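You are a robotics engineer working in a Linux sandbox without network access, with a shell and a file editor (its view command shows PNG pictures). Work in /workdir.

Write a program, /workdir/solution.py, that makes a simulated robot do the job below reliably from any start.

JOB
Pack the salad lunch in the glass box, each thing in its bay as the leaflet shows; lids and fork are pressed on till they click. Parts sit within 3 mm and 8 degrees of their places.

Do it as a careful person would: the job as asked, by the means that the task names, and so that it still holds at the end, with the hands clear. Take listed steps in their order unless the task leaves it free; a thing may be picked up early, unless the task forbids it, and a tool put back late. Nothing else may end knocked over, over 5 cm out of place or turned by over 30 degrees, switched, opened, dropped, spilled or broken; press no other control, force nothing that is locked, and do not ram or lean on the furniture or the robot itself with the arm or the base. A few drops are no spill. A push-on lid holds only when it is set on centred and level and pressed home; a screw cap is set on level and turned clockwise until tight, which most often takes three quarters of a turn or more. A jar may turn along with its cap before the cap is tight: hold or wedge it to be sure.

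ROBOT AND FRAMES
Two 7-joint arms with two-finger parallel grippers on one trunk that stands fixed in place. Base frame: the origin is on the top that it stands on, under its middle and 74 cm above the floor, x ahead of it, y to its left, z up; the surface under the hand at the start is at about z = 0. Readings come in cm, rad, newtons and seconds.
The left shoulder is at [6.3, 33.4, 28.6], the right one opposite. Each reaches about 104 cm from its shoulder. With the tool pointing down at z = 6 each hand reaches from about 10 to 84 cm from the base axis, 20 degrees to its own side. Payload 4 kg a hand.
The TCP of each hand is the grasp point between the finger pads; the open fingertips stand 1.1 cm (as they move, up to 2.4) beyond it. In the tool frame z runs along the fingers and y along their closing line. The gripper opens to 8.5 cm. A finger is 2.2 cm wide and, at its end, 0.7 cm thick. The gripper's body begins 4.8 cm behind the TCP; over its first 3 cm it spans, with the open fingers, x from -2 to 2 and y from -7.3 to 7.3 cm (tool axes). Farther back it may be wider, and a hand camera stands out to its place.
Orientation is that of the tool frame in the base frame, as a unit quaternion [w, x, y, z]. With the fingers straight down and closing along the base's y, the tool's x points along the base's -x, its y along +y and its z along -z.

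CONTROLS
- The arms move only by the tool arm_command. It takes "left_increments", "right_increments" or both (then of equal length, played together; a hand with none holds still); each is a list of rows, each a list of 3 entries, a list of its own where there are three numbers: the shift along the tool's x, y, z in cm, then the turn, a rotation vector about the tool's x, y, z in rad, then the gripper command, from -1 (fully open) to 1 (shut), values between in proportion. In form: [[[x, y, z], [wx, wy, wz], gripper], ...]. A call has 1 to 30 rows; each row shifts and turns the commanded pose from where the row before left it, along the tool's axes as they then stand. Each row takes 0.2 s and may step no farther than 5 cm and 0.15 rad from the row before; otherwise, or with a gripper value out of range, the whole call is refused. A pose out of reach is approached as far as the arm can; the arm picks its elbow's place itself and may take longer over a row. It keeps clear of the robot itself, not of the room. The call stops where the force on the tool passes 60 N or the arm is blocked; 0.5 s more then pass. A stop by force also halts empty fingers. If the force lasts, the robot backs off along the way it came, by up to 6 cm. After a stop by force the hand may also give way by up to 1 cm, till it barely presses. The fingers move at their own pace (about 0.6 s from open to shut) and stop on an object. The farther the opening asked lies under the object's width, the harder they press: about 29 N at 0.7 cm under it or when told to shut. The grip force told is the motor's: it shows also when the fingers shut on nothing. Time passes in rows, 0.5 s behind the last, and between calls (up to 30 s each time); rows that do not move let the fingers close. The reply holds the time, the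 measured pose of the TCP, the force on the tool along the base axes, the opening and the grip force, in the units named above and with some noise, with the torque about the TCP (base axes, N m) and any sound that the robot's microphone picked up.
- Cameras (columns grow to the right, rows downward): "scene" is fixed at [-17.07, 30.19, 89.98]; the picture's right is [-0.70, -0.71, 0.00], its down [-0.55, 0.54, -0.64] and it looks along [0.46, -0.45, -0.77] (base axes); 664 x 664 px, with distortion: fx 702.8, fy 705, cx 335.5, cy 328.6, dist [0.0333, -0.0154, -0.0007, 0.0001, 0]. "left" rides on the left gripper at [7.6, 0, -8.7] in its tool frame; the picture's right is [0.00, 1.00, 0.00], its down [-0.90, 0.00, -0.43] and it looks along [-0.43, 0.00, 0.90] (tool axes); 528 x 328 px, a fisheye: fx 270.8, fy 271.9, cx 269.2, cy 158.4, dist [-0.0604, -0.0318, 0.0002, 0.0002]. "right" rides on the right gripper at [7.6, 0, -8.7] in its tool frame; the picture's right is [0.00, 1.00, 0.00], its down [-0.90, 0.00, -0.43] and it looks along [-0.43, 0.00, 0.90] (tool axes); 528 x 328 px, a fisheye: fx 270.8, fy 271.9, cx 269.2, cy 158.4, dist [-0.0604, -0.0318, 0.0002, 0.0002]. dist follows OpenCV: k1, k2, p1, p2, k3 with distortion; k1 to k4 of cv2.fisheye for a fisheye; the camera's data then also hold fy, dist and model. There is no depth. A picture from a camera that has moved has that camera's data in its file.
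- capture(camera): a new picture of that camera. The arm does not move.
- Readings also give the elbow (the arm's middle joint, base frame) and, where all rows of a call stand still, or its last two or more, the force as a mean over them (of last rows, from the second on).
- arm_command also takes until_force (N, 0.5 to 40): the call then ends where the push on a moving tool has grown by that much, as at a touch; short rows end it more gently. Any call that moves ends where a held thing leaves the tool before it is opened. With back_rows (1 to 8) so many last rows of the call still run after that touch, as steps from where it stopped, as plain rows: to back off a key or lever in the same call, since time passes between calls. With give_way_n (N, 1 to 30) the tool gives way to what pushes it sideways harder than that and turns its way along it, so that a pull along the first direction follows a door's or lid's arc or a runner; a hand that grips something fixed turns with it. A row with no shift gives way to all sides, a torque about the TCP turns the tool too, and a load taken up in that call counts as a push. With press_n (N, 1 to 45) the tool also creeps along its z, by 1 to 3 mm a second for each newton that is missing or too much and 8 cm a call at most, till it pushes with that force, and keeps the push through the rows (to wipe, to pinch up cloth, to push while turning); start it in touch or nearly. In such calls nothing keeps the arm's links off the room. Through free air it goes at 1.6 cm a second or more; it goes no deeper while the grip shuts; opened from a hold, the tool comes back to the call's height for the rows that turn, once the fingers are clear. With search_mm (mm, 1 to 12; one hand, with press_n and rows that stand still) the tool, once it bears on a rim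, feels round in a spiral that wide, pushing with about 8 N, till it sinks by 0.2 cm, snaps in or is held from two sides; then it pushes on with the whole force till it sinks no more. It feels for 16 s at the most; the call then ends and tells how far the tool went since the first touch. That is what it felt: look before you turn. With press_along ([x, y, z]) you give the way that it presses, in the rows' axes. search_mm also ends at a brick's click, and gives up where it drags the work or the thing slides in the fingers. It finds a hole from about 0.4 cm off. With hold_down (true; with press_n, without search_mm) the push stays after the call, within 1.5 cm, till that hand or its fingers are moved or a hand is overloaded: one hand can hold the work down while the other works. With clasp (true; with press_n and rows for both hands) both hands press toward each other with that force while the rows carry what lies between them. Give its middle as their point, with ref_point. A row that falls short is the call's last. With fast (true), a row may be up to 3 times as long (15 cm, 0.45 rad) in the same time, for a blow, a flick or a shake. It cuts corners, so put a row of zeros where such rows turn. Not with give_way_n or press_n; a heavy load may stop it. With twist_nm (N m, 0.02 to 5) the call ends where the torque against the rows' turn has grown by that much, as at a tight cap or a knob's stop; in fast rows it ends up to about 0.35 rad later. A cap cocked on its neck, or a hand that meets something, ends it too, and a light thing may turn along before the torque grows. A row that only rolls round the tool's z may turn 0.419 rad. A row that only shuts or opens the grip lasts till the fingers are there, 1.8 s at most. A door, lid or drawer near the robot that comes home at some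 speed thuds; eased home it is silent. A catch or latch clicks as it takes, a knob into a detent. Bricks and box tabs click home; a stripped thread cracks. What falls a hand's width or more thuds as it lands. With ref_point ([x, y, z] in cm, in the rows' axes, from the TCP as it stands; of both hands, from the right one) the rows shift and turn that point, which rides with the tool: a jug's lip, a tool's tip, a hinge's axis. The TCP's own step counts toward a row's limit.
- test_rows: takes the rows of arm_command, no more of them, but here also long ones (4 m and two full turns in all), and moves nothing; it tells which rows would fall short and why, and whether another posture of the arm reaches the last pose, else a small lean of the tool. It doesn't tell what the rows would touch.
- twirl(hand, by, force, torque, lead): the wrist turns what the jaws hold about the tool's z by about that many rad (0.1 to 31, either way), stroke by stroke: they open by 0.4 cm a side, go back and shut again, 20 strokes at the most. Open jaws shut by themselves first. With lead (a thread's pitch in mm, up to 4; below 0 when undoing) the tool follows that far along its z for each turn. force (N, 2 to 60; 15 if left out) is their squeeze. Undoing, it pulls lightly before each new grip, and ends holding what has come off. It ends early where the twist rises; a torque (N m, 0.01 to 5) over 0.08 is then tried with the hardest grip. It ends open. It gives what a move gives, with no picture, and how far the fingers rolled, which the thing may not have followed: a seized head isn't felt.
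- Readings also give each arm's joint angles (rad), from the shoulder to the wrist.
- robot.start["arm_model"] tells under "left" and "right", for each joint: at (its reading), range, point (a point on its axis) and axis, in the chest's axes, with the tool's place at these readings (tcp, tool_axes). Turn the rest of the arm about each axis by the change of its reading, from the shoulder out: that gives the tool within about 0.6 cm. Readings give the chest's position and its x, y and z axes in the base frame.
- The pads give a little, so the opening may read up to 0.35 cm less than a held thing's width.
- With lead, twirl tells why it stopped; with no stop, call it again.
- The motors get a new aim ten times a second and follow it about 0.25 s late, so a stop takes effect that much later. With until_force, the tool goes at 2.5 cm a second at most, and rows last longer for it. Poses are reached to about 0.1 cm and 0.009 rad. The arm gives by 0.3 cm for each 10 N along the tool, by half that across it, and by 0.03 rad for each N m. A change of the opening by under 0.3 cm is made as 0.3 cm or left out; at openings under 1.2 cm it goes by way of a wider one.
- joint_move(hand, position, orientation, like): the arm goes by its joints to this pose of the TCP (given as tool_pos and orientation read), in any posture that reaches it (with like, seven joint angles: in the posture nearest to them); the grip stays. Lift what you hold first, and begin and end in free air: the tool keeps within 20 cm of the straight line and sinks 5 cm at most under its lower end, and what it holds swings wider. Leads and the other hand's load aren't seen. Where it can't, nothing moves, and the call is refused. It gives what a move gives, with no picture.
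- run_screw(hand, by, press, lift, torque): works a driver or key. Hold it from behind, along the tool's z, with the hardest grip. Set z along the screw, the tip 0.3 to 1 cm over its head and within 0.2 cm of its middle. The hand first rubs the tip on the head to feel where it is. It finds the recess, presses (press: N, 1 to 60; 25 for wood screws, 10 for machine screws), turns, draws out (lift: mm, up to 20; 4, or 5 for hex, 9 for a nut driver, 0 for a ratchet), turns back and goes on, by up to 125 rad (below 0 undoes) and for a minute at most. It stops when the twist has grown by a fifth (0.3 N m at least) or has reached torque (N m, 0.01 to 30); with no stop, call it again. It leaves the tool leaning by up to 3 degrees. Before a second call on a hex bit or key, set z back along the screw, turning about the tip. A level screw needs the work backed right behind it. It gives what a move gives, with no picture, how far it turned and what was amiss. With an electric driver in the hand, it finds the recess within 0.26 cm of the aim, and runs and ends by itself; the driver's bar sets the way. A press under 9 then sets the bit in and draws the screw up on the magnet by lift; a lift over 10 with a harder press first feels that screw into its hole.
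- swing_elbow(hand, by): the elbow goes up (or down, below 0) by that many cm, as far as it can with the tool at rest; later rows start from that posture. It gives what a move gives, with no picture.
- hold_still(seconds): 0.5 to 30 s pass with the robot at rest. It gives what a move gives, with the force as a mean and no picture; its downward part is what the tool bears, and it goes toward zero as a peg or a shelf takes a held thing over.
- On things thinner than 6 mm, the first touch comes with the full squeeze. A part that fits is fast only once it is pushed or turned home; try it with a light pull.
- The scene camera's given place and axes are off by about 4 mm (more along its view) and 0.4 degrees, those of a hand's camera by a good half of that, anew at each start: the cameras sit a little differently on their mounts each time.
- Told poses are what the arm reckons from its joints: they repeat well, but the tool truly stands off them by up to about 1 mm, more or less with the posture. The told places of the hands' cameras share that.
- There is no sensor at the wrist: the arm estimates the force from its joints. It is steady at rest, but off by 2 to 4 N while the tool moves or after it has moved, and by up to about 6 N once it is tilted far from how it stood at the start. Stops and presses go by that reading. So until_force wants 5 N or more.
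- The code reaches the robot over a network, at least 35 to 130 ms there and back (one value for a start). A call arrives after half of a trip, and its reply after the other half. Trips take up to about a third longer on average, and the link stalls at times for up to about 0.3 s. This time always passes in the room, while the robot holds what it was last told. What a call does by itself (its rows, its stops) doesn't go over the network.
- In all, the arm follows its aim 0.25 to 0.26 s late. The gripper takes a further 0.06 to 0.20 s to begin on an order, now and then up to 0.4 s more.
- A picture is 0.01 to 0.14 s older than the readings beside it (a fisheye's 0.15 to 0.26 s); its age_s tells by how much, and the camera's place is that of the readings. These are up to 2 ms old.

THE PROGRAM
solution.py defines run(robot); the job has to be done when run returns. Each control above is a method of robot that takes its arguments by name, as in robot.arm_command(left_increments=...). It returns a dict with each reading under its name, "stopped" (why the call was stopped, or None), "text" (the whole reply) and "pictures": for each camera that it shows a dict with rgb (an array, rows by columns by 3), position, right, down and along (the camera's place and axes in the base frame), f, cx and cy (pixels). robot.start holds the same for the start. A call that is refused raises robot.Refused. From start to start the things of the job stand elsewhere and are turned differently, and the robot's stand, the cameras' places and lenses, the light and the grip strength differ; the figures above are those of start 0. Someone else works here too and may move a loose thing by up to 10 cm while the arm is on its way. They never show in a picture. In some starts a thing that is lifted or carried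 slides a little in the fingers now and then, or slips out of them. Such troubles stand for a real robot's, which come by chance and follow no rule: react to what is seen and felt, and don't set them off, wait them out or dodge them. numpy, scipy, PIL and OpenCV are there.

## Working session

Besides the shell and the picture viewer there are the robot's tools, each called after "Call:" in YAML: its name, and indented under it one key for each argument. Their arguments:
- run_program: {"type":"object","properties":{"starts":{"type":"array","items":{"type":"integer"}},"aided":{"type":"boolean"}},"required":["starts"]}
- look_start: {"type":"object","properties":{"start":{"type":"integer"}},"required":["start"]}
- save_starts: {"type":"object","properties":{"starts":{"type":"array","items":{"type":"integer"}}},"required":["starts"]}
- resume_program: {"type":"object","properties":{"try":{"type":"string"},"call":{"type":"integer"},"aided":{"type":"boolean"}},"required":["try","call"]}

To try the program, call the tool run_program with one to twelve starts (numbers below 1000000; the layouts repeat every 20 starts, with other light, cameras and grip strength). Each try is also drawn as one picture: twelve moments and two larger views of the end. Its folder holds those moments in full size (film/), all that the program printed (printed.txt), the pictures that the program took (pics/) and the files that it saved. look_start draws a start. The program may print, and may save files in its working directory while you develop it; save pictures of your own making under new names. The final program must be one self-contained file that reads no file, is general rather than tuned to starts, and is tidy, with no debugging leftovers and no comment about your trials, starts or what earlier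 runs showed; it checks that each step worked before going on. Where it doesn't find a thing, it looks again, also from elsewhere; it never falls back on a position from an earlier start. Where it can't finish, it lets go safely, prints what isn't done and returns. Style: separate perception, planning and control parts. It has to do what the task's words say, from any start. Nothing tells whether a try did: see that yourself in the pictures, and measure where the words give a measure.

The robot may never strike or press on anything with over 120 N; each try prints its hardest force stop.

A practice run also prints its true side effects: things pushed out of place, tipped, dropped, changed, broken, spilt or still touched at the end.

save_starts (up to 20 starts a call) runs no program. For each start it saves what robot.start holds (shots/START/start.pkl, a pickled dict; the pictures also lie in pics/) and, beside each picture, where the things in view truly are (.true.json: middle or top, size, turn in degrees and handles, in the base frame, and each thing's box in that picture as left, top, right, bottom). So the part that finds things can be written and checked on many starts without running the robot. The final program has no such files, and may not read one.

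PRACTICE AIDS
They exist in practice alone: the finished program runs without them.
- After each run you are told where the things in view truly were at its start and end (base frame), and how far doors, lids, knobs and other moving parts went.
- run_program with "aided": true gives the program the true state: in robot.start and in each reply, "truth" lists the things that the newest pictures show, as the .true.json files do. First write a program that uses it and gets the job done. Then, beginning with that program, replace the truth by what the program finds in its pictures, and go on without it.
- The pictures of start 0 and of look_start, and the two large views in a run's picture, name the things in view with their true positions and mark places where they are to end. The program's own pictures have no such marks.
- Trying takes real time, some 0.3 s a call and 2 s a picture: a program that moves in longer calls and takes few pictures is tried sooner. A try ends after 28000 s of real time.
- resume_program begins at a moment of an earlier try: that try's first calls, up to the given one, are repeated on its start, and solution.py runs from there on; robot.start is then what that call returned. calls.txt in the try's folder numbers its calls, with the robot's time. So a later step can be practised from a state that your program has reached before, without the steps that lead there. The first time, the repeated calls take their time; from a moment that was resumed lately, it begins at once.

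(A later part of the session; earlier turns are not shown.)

```bash
cd /workdir; ls; ls dev dev/parts; wc -l dev/parts/*.py; cat dev/parts/10_geometry.py dev/parts/12_robotmodel.py
```

```text
dev
pics
runs
shots
solution.py
start0
tab.py
dev:
ba0.py
base.py
base2.py
cal0L.npy
cal0L5.npy
collect.py
data
e1.py
e2.py
e3.py
e4.py
e5.py
e6.py
e7.py
g.py
leaf.py
lib.py
m1.py
mont.py
panels.pkl
parts
t1.py
t2.py
t3.py
t4.py
t5.py
t6.py
t7.py
t8.py
t9.py

dev/parts:
10_geometry.py
12_robotmodel.py
14_things.py
20_views.py
22_fit.py
23_search.py
41_paths.py
60_hand.py
  162 dev/parts/10_geometry.py
  111 dev/parts/12_robotmodel.py
  103 dev/parts/14_things.py
  106 dev/parts/20_views.py
  122 dev/parts/22_fit.py
  113 dev/parts/23_search.py
   75 dev/parts/41_paths.py
   73 dev/parts/60_hand.py
  865 total
"""Pack the salad lunch: dividers, food, pots, pot lids, box lid and fork, as the leaflet shows.

Lengths are in cm, angles in rad, forces in N. A pose is a 4 x 4 matrix. The frame of a thing has
its origin under its middle, x along its length and z up.
"""
import itertools
import math
from collections import namedtuple

import cv2
import numpy as np
from scipy.ndimage import gaussian_filter1d, map_coordinates
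from scipy.spatial.transform import Rotation

# =============================================================================================
# Geometry
# =============================================================================================

UP = np.array([0.0, 0.0, 1.0])
DEG = math.pi / 180


def unit(v):
    return v / (np.linalg.norm(v, axis=-1, keepdims=True) + 1e-12)


def rotation(vector):
    return cv2.Rodrigues(np.asarray(vector, float))[0]


def rotation_vector(matrix):
    return Rotation.from_matrix(matrix).as_rotvec()


def about_x(angle):
    c, s = math.cos(angle), math.sin(angle)
    return np.array([[1, 0, 0], [0, c, -s], [0, s, c]])


def about_y(angle):
    c, s = math.cos(angle), math.sin(angle)
    return np.array([[c, 0, s], [0, 1, 0], [-s, 0, c]])


def about_z(angle):
    c, s = math.cos(angle), math.sin(angle)
    return np.array([[c, -s, 0], [s, c, 0], [0, 0, 1]])


def frame(place=(0, 0, 0), axes=None):
    pose = np.eye(4)
    pose[:3, 3] = place
    if axes is not None:
        pose[:3, :3] = axes
    return pose


def level(x, y, z, yaw=0.0):
    return frame((x, y, z), about_z(yaw))


def inverse(pose):
    return frame(-pose[:3, :3].T @ pose[:3, 3], pose[:3, :3].T)


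def transform(pose, points):
    return np.asarray(points, float) @ pose[:3, :3].T + pose[:3, 3]


def shifted(pose, shift):
    return frame(pose[:3, 3] + shift, pose[:3, :3])


def nudged(pose, step):
    """The pose moved by a shift and a rotation vector, both in its own axes."""
    return pose @ frame(step[:3], rotation(step[3:]))


def difference(start, end):
    """The step that nudges start to end."""
    relative = inverse(start) @ end
    return np.r_[relative[:3, 3], rotation_vector(relative[:3, :3])]


def yaw_of(pose):
    return math.atan2(pose[1, 0], pose[0, 0])


def tilt_of(pose):
    return math.acos(np.clip(pose[2, 2], -1, 1))


def ramp(value, low, high):
    return np.clip((value - low) / (high - low), 0, 1)


def wrapped(angle, period=2 * math.pi):
    return (angle + period / 2) % period - period / 2


def tool_axes(yaw, lean=0.0):
    """Fingers down; the camera looks toward yaw, and lean tips the fingers that way too."""
    return about_z(yaw) @ about_y(math.pi - lean)


def rounded_outline(length, width, radius, z, centre=0.0, steps=6):
    """The corners of a rounded rectangle, anticlockwise."""
    points = []
    for quarter, (sx, sy) in enumerate(((1, 1), (-1, 1), (-1, -1), (1, -1))):
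        for angle in (quarter + np.linspace(0, 1, steps if radius else 1)) * math.pi / 2:
            points.append((centre + sx * (length / 2 - radius) + radius * math.cos(angle),
                           sy * (width / 2 - radius) + radius * math.sin(angle), z))
    return np.array(points)


def oval_outline(length, width, z, centre=0.0, steps=48):
    """Points round an ellipse, anticlockwise."""
    angles = np.arange(steps) * 2 * math.pi / steps
    return np.c_[centre + length / 2 * np.cos(angles), width / 2 * np.sin(angles), np.full(steps, z)]


class Solid:
    """A block with rounded upright edges, given by its middle and its size."""

    def __init__(self, pose, size, radius=0.0):
        self.pose, self.size, self.radius = pose, np.asarray(size, float), radius

    def placed(self, pose):
        return Solid(pose @ self.pose, self.size, self.radius)

    def distance(self, points):
        beyond = abs((points - self.pose[:3, 3]) @ self.pose[:3, :3]) - self.size / 2
        x, y, z = beyond[..., 0] + self.radius, beyond[..., 1] + self.radius, beyond[..., 2]
        side = (np.hypot(np.maximum(x, 0), np.maximum(y, 0)) + np.minimum(np.maximum(x, y), 0)
                - self.radius)
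        return np.hypot(np.maximum(side, 0), np.maximum(z, 0)) + np.minimum(np.maximum(side, z), 0)

    def hides(self, eye, points, behind=False):
        """Which points it covers as seen from the eye; with behind, also those that it backs."""
        start, ray = (eye - self.pose[:3, 3]) @ self.pose[:3, :3], (points - eye) @ self.pose[:3, :3]
        ray = np.where(abs(ray) < 1e-9, 1e-9, ray)
        middle, half = -start / ray, (self.size / 2 + 0.15) / abs(ray)
        enters, leaves = (middle - half).max(-1), (middle + half).min(-1)
        return (enters < leaves) & (leaves > 0) & (behind | (enters < 0.985))

    def corners(self):
        rings = [rounded_outline(*self.size[:2], self.radius, side * self.size[2] / 2, steps=3)
                 for side in (-1, 1)]
        points = np.vstack(rings + [(ring + np.roll(ring, 1, 0)) / 2 for ring in rings])
        return transform(self.pose, points)


def block(length, width, bottom, top, radius=0.0, x=0.0, y=0.0):
    return Solid(frame((x, y, (bottom + top) / 2)), (length, width, top - bottom), radius)


def gap(points, radii, solids):
    """The least distance between balls and solids."""
    if not len(solids):
        return math.inf
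    return min(float((solid.distance(points) - radii).min()) for solid in solids)


# =============================================================================================
# Planning: the robot's shape and reach
# =============================================================================================

SIDES = ("left", "right")
OUTWARD = {"left": 1, "right": -1}
SHOULDERS = {side: np.array([6.0, 33.0 * sign, 28.6]) for side, sign in OUTWARD.items()}
UPPER_ARM, FOREARM, WRIST_TO_TCP = 42.1, 31.4, 30.95
WRIST_REACH = (24.9, 72.7)
JOINT_LIMITS = np.array([2.9, 2.1, 2.9, 2.53, 2.9, 1.97, 2.9])
SWIVELS = (0.0, 0.35, -0.35, 0.7, -0.7)
FULLY_OPEN = 8.5
ARM_RADIUS = 5.0
SWING_MARGIN = 2.0
CAMERA_MOUNT = frame((7.56, 0, -8.73), about_y(-25.45 * DEG) @ about_z(math.pi / 2))

TABLE = [block(400, 400, -20, 0)]
MAST = [block(5, 5, 0, 110, 2.5), block(10, 10, 0, 7, 5), block(20, 8, 6, 11, 2, x=-1)]
COLUMNS = {side: block(9.6, 9.6, 0, 33, 4.8, *SHOULDERS[side][:2]) for side in SIDES}

Posture = namedtuple("Posture", "joints elbow wrist strain")
Stop = namedtuple("Stop", "tool posture")


def joint_signs(side):
    sign = OUTWARD[side]
    return np.array([-sign, 1, sign, 1, sign, 1, sign])


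def solve_posture(side, tool, swivel):
    """The joint angles for a tool pose, with the elbow swivelled from straight up, or None."""
    shoulder, wrist = SHOULDERS[side], tool[:3, 3] - WRIST_TO_TCP * tool[:3, 2]
    span = np.linalg.norm(wrist - shoulder)
    if not WRIST_REACH[0] <= span <= WRIST_REACH[1]:
        return None
    line = (wrist - shoulder) / span
    along = (UPPER_ARM ** 2 - FOREARM ** 2 + span ** 2) / (2 * span)
    upward = unit(UP - line[2] * line)
    outward = math.cos(swivel) * upward + math.sin(swivel) * np.cross(line, upward)
    elbow = shoulder + along * line + math.sqrt(UPPER_ARM ** 2 - along ** 2) * outward
    upper = (elbow - shoulder) / UPPER_ARM
    ahead = math.copysign(1, upper[:2] @ line[:2])
    angles = [math.atan2(ahead * upper[1], ahead * upper[0]), ahead * math.acos(min(upper[2], 1))]
    axes = about_z(angles[0]) @ about_y(angles[1])
    for link in (wrist - elbow, tool[:3, 2]):
        x, y, z = axes.T @ link
        angles += [math.atan2(y, x), math.atan2(math.hypot(x, y), z)]
        axes = axes @ about_z(angles[-2]) @ about_y(angles[-1])
    x, y, _ = -axes.T @ tool[:3, 0]
    joints = np.array(angles + [math.atan2(y, x)]) * joint_signs(side)
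    if (abs(joints) > JOINT_LIMITS).any() or joints[5] < 0.25:
        return None
    strain = (abs(swivel) + 2 * max(abs(joints[6]) - 2.5, 0) + 0.2 * max(span - 70.5, 0)
              + 0.2 * max(26.5 - span, 0) + max(0.5 - joints[5], 0))
    return Posture(joints, elbow, wrist, strain)


def posture_at(side, joints):
    """The tool pose and the posture for joint angles."""
    angles = joints * joint_signs(side)
    axes, points = np.eye(3), [SHOULDERS[side]]
    for index, length in enumerate((UPPER_ARM, FOREARM, WRIST_TO_TCP)):
        axes = axes @ about_z(angles[2 * index]) @ about_y(angles[2 * index + 1])
        points.append(points[-1] + length * axes[:, 2])
    tool = frame(points[3], axes @ about_z(angles[6] + math.pi))
    return tool, Posture(joints, points[1], points[2], 0.0)


def arm_balls(side, posture):
    share = np.linspace(0, 1, 9)[:, None]
    upper = SHOULDERS[side] + share * (posture.elbow - SHOULDERS[side])
    return np.vstack([upper, posture.elbow + share * (posture.wrist - posture.elbow)])


def tip_reach(opening):
    """How far the fingertips stand beyond the TCP."""
    return math.sqrt(5.75 ** 2 - (opening / 2 - 0.57) ** 2) - 3.3


def finger_points(opening):
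    """Points on the surface of both fingers, in the tool frame."""
    sections = [(0.0, 1.1, 0.7), (0.5, 1.1, 0.95), (1.0, 1.1, 1.25), (1.7, 1.1, 1.3),
                (2.4, 1.1, 1.3), (3.1, 1.1, 1.3), (3.8, 1.3, 1.4), (4.4, 1.9, 2.6), (5.1, 2.0, 3.05)]
    tip = tip_reach(opening)
    return np.array([(x * half, side * (opening / 2 + y * thick), tip - back)
                     for back, half, thick in sections for side in (-1, 1)
                     for x in (-1, -0.5, 0, 0.5, 1) for y in (0, 0.5, 1)])


def gripper_parts(opening):
    """Convex parts of the gripper that its own camera sees, as points in the tool frame."""
    fingers, tip = finger_points(opening), tip_reach(opening)
    parts = [np.array([(x, y, z) for x in (-2, 2) for y in (-3.5, 3.5) for z in (-6.1, -7)])]
    for side in (-1, 1):
        finger = fingers[fingers[:, 1] * side > 0]
        pad, knuckle = finger[finger[:, 2] > tip - 4], finger[finger[:, 2] < tip - 3.5]
        links = [(x, side * y, -6.2) for x in (-2, 2) for y in (1.0, 7.0)]
        parts += [pad, np.vstack([knuckle, links])]
    return parts


def hand_balls():
    """Balls (x, y, z, radius) that cover the hand behind its fingers, in the tool frame."""
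    balls = [(0, y, -5.8, 1.9) for y in (-5.2, -3, 3, 5.2)] + [(0, y, -8, 2.2) for y in (-4.5, 4.5)]
    balls += [(0, 0, z, 3.9) for z in (-10, -13)] + [(0, 0, z, 4.6) for z in range(-17, -32, -4)]
    balls += [(8.4, 0, -10.4, 3.2), (5, 0, -12.5, 2.2)] + [(5.5, y, -16, 2.6) for y in (-3, 0, 3)]
    return np.array(balls, float)


HAND_BALLS = hand_balls()
```

```bash
cd /workdir; cat dev/parts/14_things.py dev/parts/20_views.py
```

```text
# =============================================================================================
# The things of the job
# =============================================================================================

BOX_FLOOR, BOARD_TOP = 0.7, 1.2

# A patch is a convex part that shows in one material. A face is a flat patch seen from above only.
Patch = namedtuple("Patch", "material corners is_face", defaults=[False])


class Kind:
    """The looks and the bulk of a kind of thing.

    Its outline repeats after a turn by period (0 if it is round); turns are those at which it is
    easily mistaken for itself; falls are the other ways in which it can come to lie.
    """

    def __init__(self, name, size, patches, solids, period=math.pi, turns=(0,), falls=(), body=()):
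        self.name, self.size, self.patches, self.solids = name, np.array(size, float), patches, solids
        self.period, self.turns, self.falls = period, np.array(turns) * DEG, falls
        self.material = patches[0].material
        self.middle = np.array([0, 0, size[2] / 2])
        self.hull = np.vstack([patch.corners for patch in patches] + list(body))

    def resting(self, x, y, support, axes):
        """The pose in which it lies on a support with its middle over x, y."""
        pose = frame(np.array([x, y, 0]) - axes @ self.middle, axes)
        lowest = transform(pose, self.hull)[:, 2].min() if axes[2, 2] < 0.999 else pose[2, 3]
        return shifted(pose, UP * (support - lowest))


def slab(length, width, radius, bottom, top, centre=0.0):
    return np.vstack([rounded_outline(length, width, radius, z, centre) for z in (bottom, top)])


def drum(bottom_width, bottom, top_width, top):
    return np.vstack([oval_outline(bottom_width, bottom_width, bottom),
                      oval_outline(top_width, top_width, top)])


def make_leaflet():
    """The sheet on its stand, known by the green lids that are printed in its lower row."""
    sheet = frame((0, 0, 13.3), about_x(60 * DEG))
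    slanted = np.array([(-2.3, 2.3, 0), (3.6, 0.8, 0), (2.3, -2.3, 0), (-3.6, -0.8, 0)])
    prints = [slanted + (-8.1, -7.7, 0), slanted + (8.0, -7.1, 0),
              rounded_outline(7.2, 4.9, 0, 0) + (16.0, -8.35, 0)]
    return Kind("leaflet", (42, 16, 27), [Patch("green", transform(sheet, each)) for each in prints],
                [Solid(sheet @ frame((0, 0.4, 0)), (42.4, 30.4, 0.4)), block(42, 12, 0, 13, y=6)],
                period=2 * math.pi)


def make_box():
    """The glass hardly shows; the box is known by the two green strips under its floor."""
    strips = [Patch("green", rounded_outline(2.4, 10.4, 0, 0.15, side * 7.6), True) for side in (-1, 1)]
    walls = [block(20, 0.4, 0, 6.3, y=side * 6.5) for side in (-1, 1)]
    walls += [block(0.4, 13.4, 0, 6.3, x=side * 9.8) for side in (-1, 1)]
    return Kind("glass box", (20, 13.4, 6.3), strips, walls + [block(20, 13.4, 0, BOX_FLOOR)])


def make_board(length, width):
    return Kind("board", (length, width, BOARD_TOP), [Patch("board", slab(length, width, 1.2, 0.6, BOARD_TOP))],
                [block(length, width, 0, BOARD_TOP, 1.2)])


def make_divider(name, length, ribs=()):
    return Kind(name, (length, 0.3, 4.8), [Patch("green", slab(length, 0.3, 0, 0.05, 4.82))],
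                [block(length, 0.3, 0, 4.8), *ribs])


def make_egg():
    """Half an egg with its cut face up; the yolk lies a little toward -x."""
    patches = [Patch("yolk", oval_outline(2.44, 2.44, 2.27, -0.2), True),
               Patch("pale", oval_outline(5.54, 4.34, 2.24), True)]
    bowl = [oval_outline(5.5 * scale, 4.3 * scale, z) for z, scale in ((0, 0.4), (0.5, 0.7), (1.3, 0.92))]
    return Kind("egg", (5.5, 4.3, 2.2), patches, [block(5.5, 4.3, 0, 2.2, 2.1)],
                turns=range(0, 360, 45), body=bowl)


def make_pot(name, material):
    patches = [Patch(material, oval_outline(3.98, 3.98, 3.27), True),
               Patch("glass", drum(3.8, 0.02, 4.08, 3.3))]
    return Kind(name, (4.3, 4.3, 3.4), patches, [block(4.3, 4.3, 0, 3.4, 2.15)], period=0,
                falls=[about_y(86 * DEG)], body=[drum(3.82, 0, 4.3, 3.4)])


LEAFLET, BOX, BOARDS = make_leaflet(), make_box(), [make_board(30, 25), make_board(28, 23)]
LONG_DIVIDER = make_divider("long divider", 12.3, [block(1.0, 1.1, 0, 4.8)])
SHORT_DIVIDER = make_divider("short divider", 9.2)
LETTUCE = Kind("lettuce", (5.5, 5.0, 3.8), [Patch("leaf", slab(5.56, 4.95, 1.2, 0.05, 3.8))],
               [block(5.5, 5.0, 0, 3.8, 1.2)], turns=(0, 45, 90, 135))
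EGG, DRESSING, BACON = make_egg(), make_pot("dressing pot", "pale"), make_pot("bacon pot", "red")
POT_LID = Kind("pot lid", (5, 5, 1.1), [Patch("green", drum(4.88, 0.03, 4.94, 1.1))],
               [block(5, 5, 0, 1.1, 2.5)], period=0)
BOX_LID = Kind("box lid", (20.4, 13.8, 2.7), [Patch("green", slab(20.36, 13.76, 1.28, 0.75, 0.96))],
               [block(20.4, 13.8, 0, 1.0, 1.2), block(9, 2.4, 1.0, 2.0)]
               + [block(1.2, 2.4, 2.0, 2.7, x=side * 3.9) for side in (-1, 1)],
               body=[slab(19, 12.4, 1, 0, 0.7)])
FORK = Kind("fork", (16, 2.2, 0.9), [Patch("red", slab(12.3, 1.24, 0, 0.16, 0.9, -1.7)),
                                     Patch("red", slab(3.54, 2.17, 0, 0.1, 0.36, 6.23))],
            [block(12.5, 1.4, 0, 0.9, x=-1.75), block(3.5, 2.2, 0, 0.5, x=6.25)],
            turns=(0, 180), body=[slab(12.5, 1.4, 0, 0, 0.9, -1.75)])


# =============================================================================================
# Perception: pictures and colours
# =============================================================================================

DARK_LEVEL = 5

# How much a pixel looks like each material. The measures are logarithms of colour ratios, taken
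# against the table top: green to red, green to blue, and a hue that shadows leave unchanged.
MATERIALS = {
    "green": lambda gr, gb, hue: ramp(hue, 0.24, 0.48) * ramp(gr, 0.10, 0.22),
    "leaf": lambda gr, gb, hue: ramp(gb + 0.5 * gr, 0.2, 0.65) * ramp(gr, -0.06, 0.04),
    "board": lambda gr, gb, hue: ramp(hue, 0.06, 0.17),
    "yolk": lambda gr, gb, hue: ramp(gb, 0.25, 0.8) * ramp(-gr, -0.02, 0.08) * ramp(hue, -0.08, 0.06),
    "red": lambda gr, gb, hue: ramp(-hue, 0.04, 0.22),
    "pale": lambda gr, gb, hue: ramp(-abs(hue - 0.02), -0.17, -0.08),
    "glass": lambda gr, gb, hue: np.ones_like(hue),
}


class Camera:
    """What has been learnt about a hand's camera: how it sits on its mount and what white is."""

    def __init__(self):
        self.offset = np.zeros(6)
        self.white = np.ones(3, np.float32)

    def balance(self, views):
        """Take the bare table top, which fills most of these views, as white."""
        x, y = np.meshgrid(np.arange(4, 50.0), np.arange(-55, 56.0))
        table = np.stack([x, y, 0 * x], -1).reshape(-1, 3)
        colours = np.vstack([view.sample(view.smooth, view.project(table[view.shows(table)])[None])[0]
                             for view in views]) + DARK_LEVEL
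        colours = colours[(colours.max(1) < 250) & (colours.min(1) > 40)]
        ratios = np.log(colours / colours[:, 1:2])
        typical = np.median(ratios, 0)
        for width in (0.12, 0.08, 0.05):
            typical = np.median(ratios[abs(ratios - typical).max(1) < width], 0)
        self.white = np.exp(typical).astype(np.float32)


class View:
    """One picture of a hand's fisheye camera."""

    def __init__(self, picture, camera, tool, opening):
        self.rgb, self.camera, self.tool, self.opening = picture["rgb"], camera, tool, opening
        u, _, vt = np.linalg.svd(np.array([picture[axis] for axis in ("right", "down", "along")]).T)
        self.told = frame(picture["position"], u @ vt)
        self.focal = np.array([picture["f"], picture["fy"]])
        self.centre = np.array([picture["cx"], picture["cy"]]) - 0.5
        self.lens = np.r_[np.asarray(picture["dist"])[3::-1], 1.0]
        self.smooth = cv2.GaussianBlur(self.rgb.astype(np.float32), (0, 0), 0.7)
        self.layers = {}
        self.clear = self.clear_of_hand()

    @property
    def pose(self):
        return nudged(self.told, self.camera.offset)

    @property
    def eye(self):
        return self.pose[:3, 3]

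    def project(self, points):
        """The pixels of points in the base frame."""
        pose = self.pose
        local = (points - pose[:3, 3]) @ pose[:3, :3]
        radius = np.hypot(local[..., 0], local[..., 1]) + 1e-9
        angle = np.minimum(np.arctan2(radius, local[..., 2]), 1.25)
        bent = angle * np.polyval(self.lens, angle ** 2)
        return local[..., :2] * (bent / radius)[..., None] * self.focal + self.centre

    def clear_of_hand(self):
        """The pixels that the lens covers and the gripper leaves free."""
        rows, columns = self.rgb.shape[:2]
        mask = np.zeros((rows, columns), np.uint8)
        cv2.circle(mask, np.rint(self.centre).astype(int), int(0.88 * self.focal[0]), 1, -1)
        mask[:3], mask[-3:] = 0, 0
        for part in gripper_parts(self.opening):
            outline = cv2.convexHull(np.rint(self.project(transform(self.tool, part))).astype(np.int32))
            cv2.fillConvexPoly(mask, outline, 0)
            cv2.polylines(mask, [outline], True, 0, 5)
        return mask

    @staticmethod
    def sample(image, pixels):
        pixels = pixels.astype(np.float32)
        return cv2.remap(image, pixels[..., 0], pixels[..., 1], cv2.INTER_LINEAR,
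                         borderMode=cv2.BORDER_REPLICATE)

    def shows(self, points):
        """Which points fall on clear pixels."""
        pixels = np.rint(self.project(points)).astype(int)
        rows, columns = self.clear.shape
        return self.clear[pixels[..., 1].clip(0, rows - 1), pixels[..., 0].clip(0, columns - 1)] > 0

    def layer(self, material):
        """Per pixel: brightness, two colour differences, and the likeness to a material."""
        if material not in self.layers:
            red, green, blue = cv2.split((self.smooth + DARK_LEVEL) / self.camera.white)
            gr, gb = (cv2.GaussianBlur(np.log(green / other), (0, 0), 0.6) for other in (red, blue))
            likeness = MATERIALS[material](gr, gb, gr + 0.38 * gb)
            self.layers[material] = cv2.merge([(red + 2 * green + blue) / 4, 2 * (green - red),
                                               0.8 * (green - blue), likeness.astype(np.float32)])
        return self.layers[material]
```

```bash
cd /workdir; cat dev/parts/22_fit.py dev/parts/23_search.py
```

```text
# =============================================================================================
# Perception: fitting a thing's outline to the edges in pictures
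# =============================================================================================

PROFILE_STEP = 0.5
Edges = namedtuple("Edges", "points slopes offsets strengths")
Fit = namedtuple("Fit", "pose score count")
Cover = namedtuple("Cover", "solid material")


def outline(patch, pose, view):
    """Points round a patch as a view sees it, each with its pixel and the outward direction there."""
    camera, corners = view.pose, transform(pose, patch.corners)
    local = (corners - camera[:3, 3]) @ camera[:3, :3]
    turned_away = patch.is_face and unit(camera[:3, 3] - corners[0]) @ pose[:3, 2] < 0.2
    if turned_away or local[:, 2].min() < 1:
        return None
    order = cv2.convexHull((local[:, :2] / local[:, 2:]).astype(np.float32), returnPoints=False)[:, 0]
    ring = corners[np.append(order, order[0])]
    lengths = np.linalg.norm(np.diff(view.project(ring), axis=0), axis=1)
    shares = np.r_[0, np.cumsum(lengths ** 0.8)]
    count = int(np.clip(lengths.sum() / 3.5, 16, 100))
    at = np.interp((np.arange(count) + 0.5) / count * shares[-1], shares, np.arange(len(ring)))
    index = at.astype(int)
    along = ring[index + 1] - ring[index]
    points = ring[index] + (at - index)[:, None] * along
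    pixels, *moved = view.project(points + 0.01 * np.vstack([np.zeros(3), np.eye(3)])[:, None])
    jacobian = (np.stack(moved, -1) - pixels[..., None]) / 0.01
    tangents = unit(np.einsum("nij,nj->ni", jacobian, unit(along)))
    normals = np.c_[tangents[:, 1], -tangents[:, 0]]
    return points, pixels, normals, np.einsum("ni,nij->nj", normals, jacobian)


def find_edges(patch, pose, view, covers, reach):
    """For the points in sight on a patch's outline, the best edge within so many pixels."""
    found = outline(patch, pose, view)
    if found is None:
        return None
    visible, eye = view.shows(found[0]), view.eye
    for cover in covers:
        visible &= ~cover.solid.hides(eye, found[0], behind=cover.material == patch.material)
    if not visible.any():
        return None
    points, pixels, normals, slopes = (values[visible] for values in found)
    steps = np.arange(-reach - 2, reach + 2.1, PROFILE_STEP)
    profiles = view.sample(view.layer(patch.material), pixels[:, None] + steps[:, None] * normals[:, None])
    change = np.linalg.norm(profiles[:, 5:-3, :3] - profiles[:, 3:-5, :3], axis=-1)
    contrast = change / (profiles[:, :, 0].mean(1, keepdims=True) + 10)
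    inside, outside = profiles[:, :-8, 3], profiles[:, 8:, 3]
    if patch.material in ("pale", "glass"):
        gate = inside
    else:
        gate = ramp(np.maximum(inside, profiles[:, 2:-6, 3]) - outside, 0.08, 0.4)
    steps, rows = steps[4:-4], np.arange(len(points))
    peaks = (change[:, 1:-1] >= change[:, :-2]) & (change[:, 1:-1] >= change[:, 2:])
    strength = (ramp(contrast, 0.012, 0.05) * gate)[:, 1:-1] * peaks
    merit = strength * np.sqrt(contrast[:, 1:-1]) * np.exp(-0.7 * (steps[1:-1] / reach) ** 2)
    best = merit.argmax(1)
    before, peak, after = (change[rows, best + k] for k in range(3))
    fine = np.clip(0.5 * (before - after) / (before - 2 * peak + after - 1e-9), -1, 1)
    return Edges(points, slopes, steps[best + 1] + fine * PROFILE_STEP, strength[rows, best])


def edges_of(patches, pose, view, covers, reach):
    found = [find_edges(patch, pose, view, covers, reach) for patch in patches]
    return [edges for edges in found if edges is not None]


def sensitivity(edges, pivot):
    """How many pixels each edge point moves for a small shift and turn in the pivot's axes."""
    turning = np.cross(edges.points - pivot[:3, 3], edges.slopes)
    return np.hstack([edges.slopes @ pivot[:3, :3], turning @ pivot[:3, :3]])


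def robust_step(matrix, offsets, strengths, so_far, spread, reach):
    """The step that best meets the edges, ignoring stray ones, while the sum keeps near the spread."""
    prior, step = np.diag((0.6 / np.asarray(spread)) ** 2), np.zeros(len(so_far))
    for scale in np.array([4.0, 2.0, 1.0, 1.0]) * max(0.5, reach / 5):
        weighted = matrix.T * (strengths / (1 + ((matrix @ step - offsets) / scale) ** 2))
        step = np.linalg.solve(weighted @ matrix + prior, weighted @ offsets - prior @ so_far)
    return step


def covers_near(covers, kind, pose, views):
    """The covers that lie near a line of sight to a thing."""
    middle, radius = transform(pose, kind.middle), np.linalg.norm(kind.size) / 2 + 4
    sight = np.vstack([middle + np.arange(-9, 40, 3)[:, None] * unit(view.eye - middle) for view in views])
    return [cover for cover in covers if cover.solid.distance(sight).min() < radius]


def fit(kind, pose, views, covers, spread, reaches=(7, 5, 3, 2, 2), pivot=None):
    """Move a thing onto its edges. The spread tells how far it may go along the pivot's axes."""
    pivot = frame(transform(pose, kind.middle)) if pivot is None else pivot
    relative, total = inverse(pivot) @ pose, np.zeros(6)
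    for reach in reaches:
        found = [edges for view in views for edges in edges_of(kind.patches, pose, view, covers, reach)]
        if not found:
            return Fit(pose, 0.0, 0)
        edges = Edges(*map(np.concatenate, zip(*found)))
        matrix = sensitivity(edges, frame(transform(pivot, total[:3]), pivot[:3, :3]))
        step = robust_step(matrix, edges.offsets, edges.strengths, total, spread, reach)
        total += step
        pose = nudged(pivot, total) @ relative
    met = edges.strengths * np.exp(-((matrix @ step - edges.offsets) / 1.1) ** 2)
    return Fit(pose, float(met.sum() / (len(met) + 4)), len(met))


def calibrate(camera, box_pose, views, covers):
    """Find how a camera sits on its mount from views all round the box. Returns the box's fit."""
    pivot, total = box_pose, np.zeros(12)
    spread = np.r_[2, 2, 0.1, 0.002, 0.002, 0.1, [0.25] * 3, [0.004] * 3]
    for reach in (9, 7, 5, 3, 2, 2):
        box_pose, camera.offset = nudged(pivot, total[:6]), total[6:].copy()
        found = [(edges, view) for view in views for edges in edges_of(BOX.patches, box_pose, view, covers, reach)]
        matrix = np.vstack([np.hstack([sensitivity(edges, box_pose), -sensitivity(edges, view.pose)])
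                            for edges, view in found])
        edges = Edges(*map(np.concatenate, zip(*(edges for edges, _ in found))))
        total += robust_step(matrix, edges.offsets, edges.strengths, total, spread, reach)
    camera.offset = total[6:].copy()
    return fit(BOX, nudged(pivot, total[:6]), views, covers, spread[:6], (2,))


# =============================================================================================
# Perception: finding things
# =============================================================================================

CELL = 0.5
CELLS = np.stack(np.meshgrid(np.arange(-12, 72, CELL), np.arange(-72, 72, CELL), 0.0, indexing="ij"), -1)[:, :, 0]
GOOD_FIT = 0.45
LEVEL = np.array([3, 3, 0.12, 0.002, 0.002, 0.5])
LYING = np.array([3, 3, 0.2, 0.04, 0.04, 0.5])
LOOSE = np.array([3, 3, 1.0, 0.35, 0.35, 0.5])


def mark_image(view, material):
    """Where a material stands out. What is as pale as the table stands out by its edges alone."""
    layer = view.layer(material)
    if material != "pale":
        return layer[..., 3]
    slope = np.hypot(*(np.linalg.norm(cv2.Sobel(layer[..., :3], cv2.CV_32F, *order), axis=-1) / 8
                       for order in ((1, 0), (0, 1))))
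    edges = ramp(slope / (layer[..., 0] + 10), 0.02, 0.05) * cv2.dilate(layer[..., 3], np.ones((3, 3)))
    return cv2.dilate(edges, np.ones((3, 3)))


def evidence(material, height, views, covers):
    """Per cell of the table: how much it looks like the material, and how well it has been seen."""
    cells, total, weight = CELLS + UP * height, np.zeros(CELLS.shape[:2]), np.zeros(CELLS.shape[:2])
    for view in views:
        steepness = unit(view.eye - cells)[..., 2]
        seen = view.shows(cells) & (steepness > 0.55)
        for cover in covers:
            seen[seen] = ~cover.solid.hides(view.eye, cells[seen], behind=True)
        weight += seen * steepness ** 6
        total += seen * steepness ** 6 * view.sample(mark_image(view, material), view.project(cells))
    return total / (weight + 1e-6), np.minimum(weight / 0.1, 1)


def stencil(marks, yaw):
    """A thing's marks as seen from above, and the band round them, both on cells."""
    radius = int(max(abs(mark[:, :2]).max() for mark in marks) * 1.45 / CELL) + 7
    inside = np.zeros((2 * radius + 1,) * 2, np.uint8)
    for mark in marks:
        cells = (mark @ about_z(yaw).T)[:, 1::-1] / CELL + radius
        cv2.fillConvexPoly(inside, cv2.convexHull(np.rint(cells * 16).astype(np.int32)), 1, shift=4)
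    distance = cv2.distanceTransform(1 - inside, cv2.DIST_L2, 5) * CELL
    band = (distance > 1.2) & (distance < 2.6)
    return inside / inside.sum(), band / band.sum()


def candidates(kind, views, covers, count):
    """The places (x, y, yaw) at which the views look most like a thing of this kind."""
    marks = [patch.corners for patch in kind.patches if patch.material == kind.material]
    height = np.vstack(marks)[:, 2].mean() + (0 if kind in (BOX, LEAFLET, *BOARDS) else 0.6)
    likeness, seen = evidence(kind.material, height, views, covers)
    yaws = np.arange(0, kind.period, min(1.0 / kind.size[0], 0.3)) if kind.period else [0.0]
    if kind is LEAFLET:
        yaws = [yaw for yaw in yaws if math.sin(yaw) < -0.8]
    scores = np.array([cv2.filter2D(seen * (likeness - 0.3), -1, inside) - cv2.filter2D(seen * likeness, -1, band)
                       for inside, band in (stencil(marks, yaw) for yaw in yaws)])
    best, found = scores.max(0), []
    while len(found) < count and best.max() > 0.02:
        cell = np.unravel_index(best.argmax(), best.shape)
        found.append((*CELLS[cell][:2], yaws[scores[:, cell[0], cell[1]].argmax()]))
        best[np.linalg.norm(CELLS - CELLS[cell], axis=-1) < 3] = 0
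    return found


def best_views(views, point, count):
    """The nearest and steepest of the views that show a point."""
    showing = [view for view in views if view.shows(point)]
    return sorted(showing, key=lambda view: np.linalg.norm(view.eye - point) / unit(view.eye - point)[2] ** 2)[:count]


def settle(kind, x, y, yaw, supports, views, covers):
    """The best fit near a place, out of all the ways in which the thing may lie there."""
    views = best_views(views, np.array([x, y, 2.0]), 4)
    if not views:
        return Fit(level(x, y, 0, yaw), 0.0, 0)
    covers = covers_near(covers, kind, level(x, y, 0), views)

    def best(starts, spread):
        return max((fit(kind, pose, views, covers, spread) for pose in starts), key=lambda found: found.score)

    upright = [kind.resting(x, y, z, about_z(yaw + turn)) for z in supports for turn in kind.turns]
    flat = best(upright, LEVEL)
    if kind in (BOX, LEAFLET, *BOARDS):
        return flat
    options = [(flat, 0.05)]
    if flat.score < 0.88:
        pivot = frame(transform(flat.pose, kind.middle))
        leans = [rotation(0.45 * about_z(way)[:, 0]) for way in np.arange(6) * 60 * DEG] * int(kind.size[0] < 8)
        starts = [pivot @ frame(axes=lean) @ inverse(pivot) @ flat.pose for lean in [np.eye(3), *leans]]
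        tilted = best(starts, LOOSE)
        turned = [tilted.pose @ level(0, 0, 0, turn) for turn in kind.turns]
        options.append((best(turned, LOOSE), 0.0))
    if flat.score < 0.7 and kind.falls:
        starts = [kind.resting(x, y, z, about_z(yaw + turn) @ fall) for fall in kind.falls
                  for z in supports for turn in np.arange(12) * 30 * DEG]
        options.append((best(starts, LYING), 0.03))
    return max(options, key=lambda option: option[0].score + option[1])[0]


def search(kind, views, covers, supports_at, count=4):
    """The best fit of a thing of this kind anywhere in the views, or None."""
    best = None
    for x, y, yaw in candidates(kind, views, covers, count):
        found = settle(kind, x, y, yaw, supports_at(x, y), views, covers)
        if found.score > (best.score if best else GOOD_FIT):
            best = found
        if best and best.score > 0.7:
            break
    return best
```

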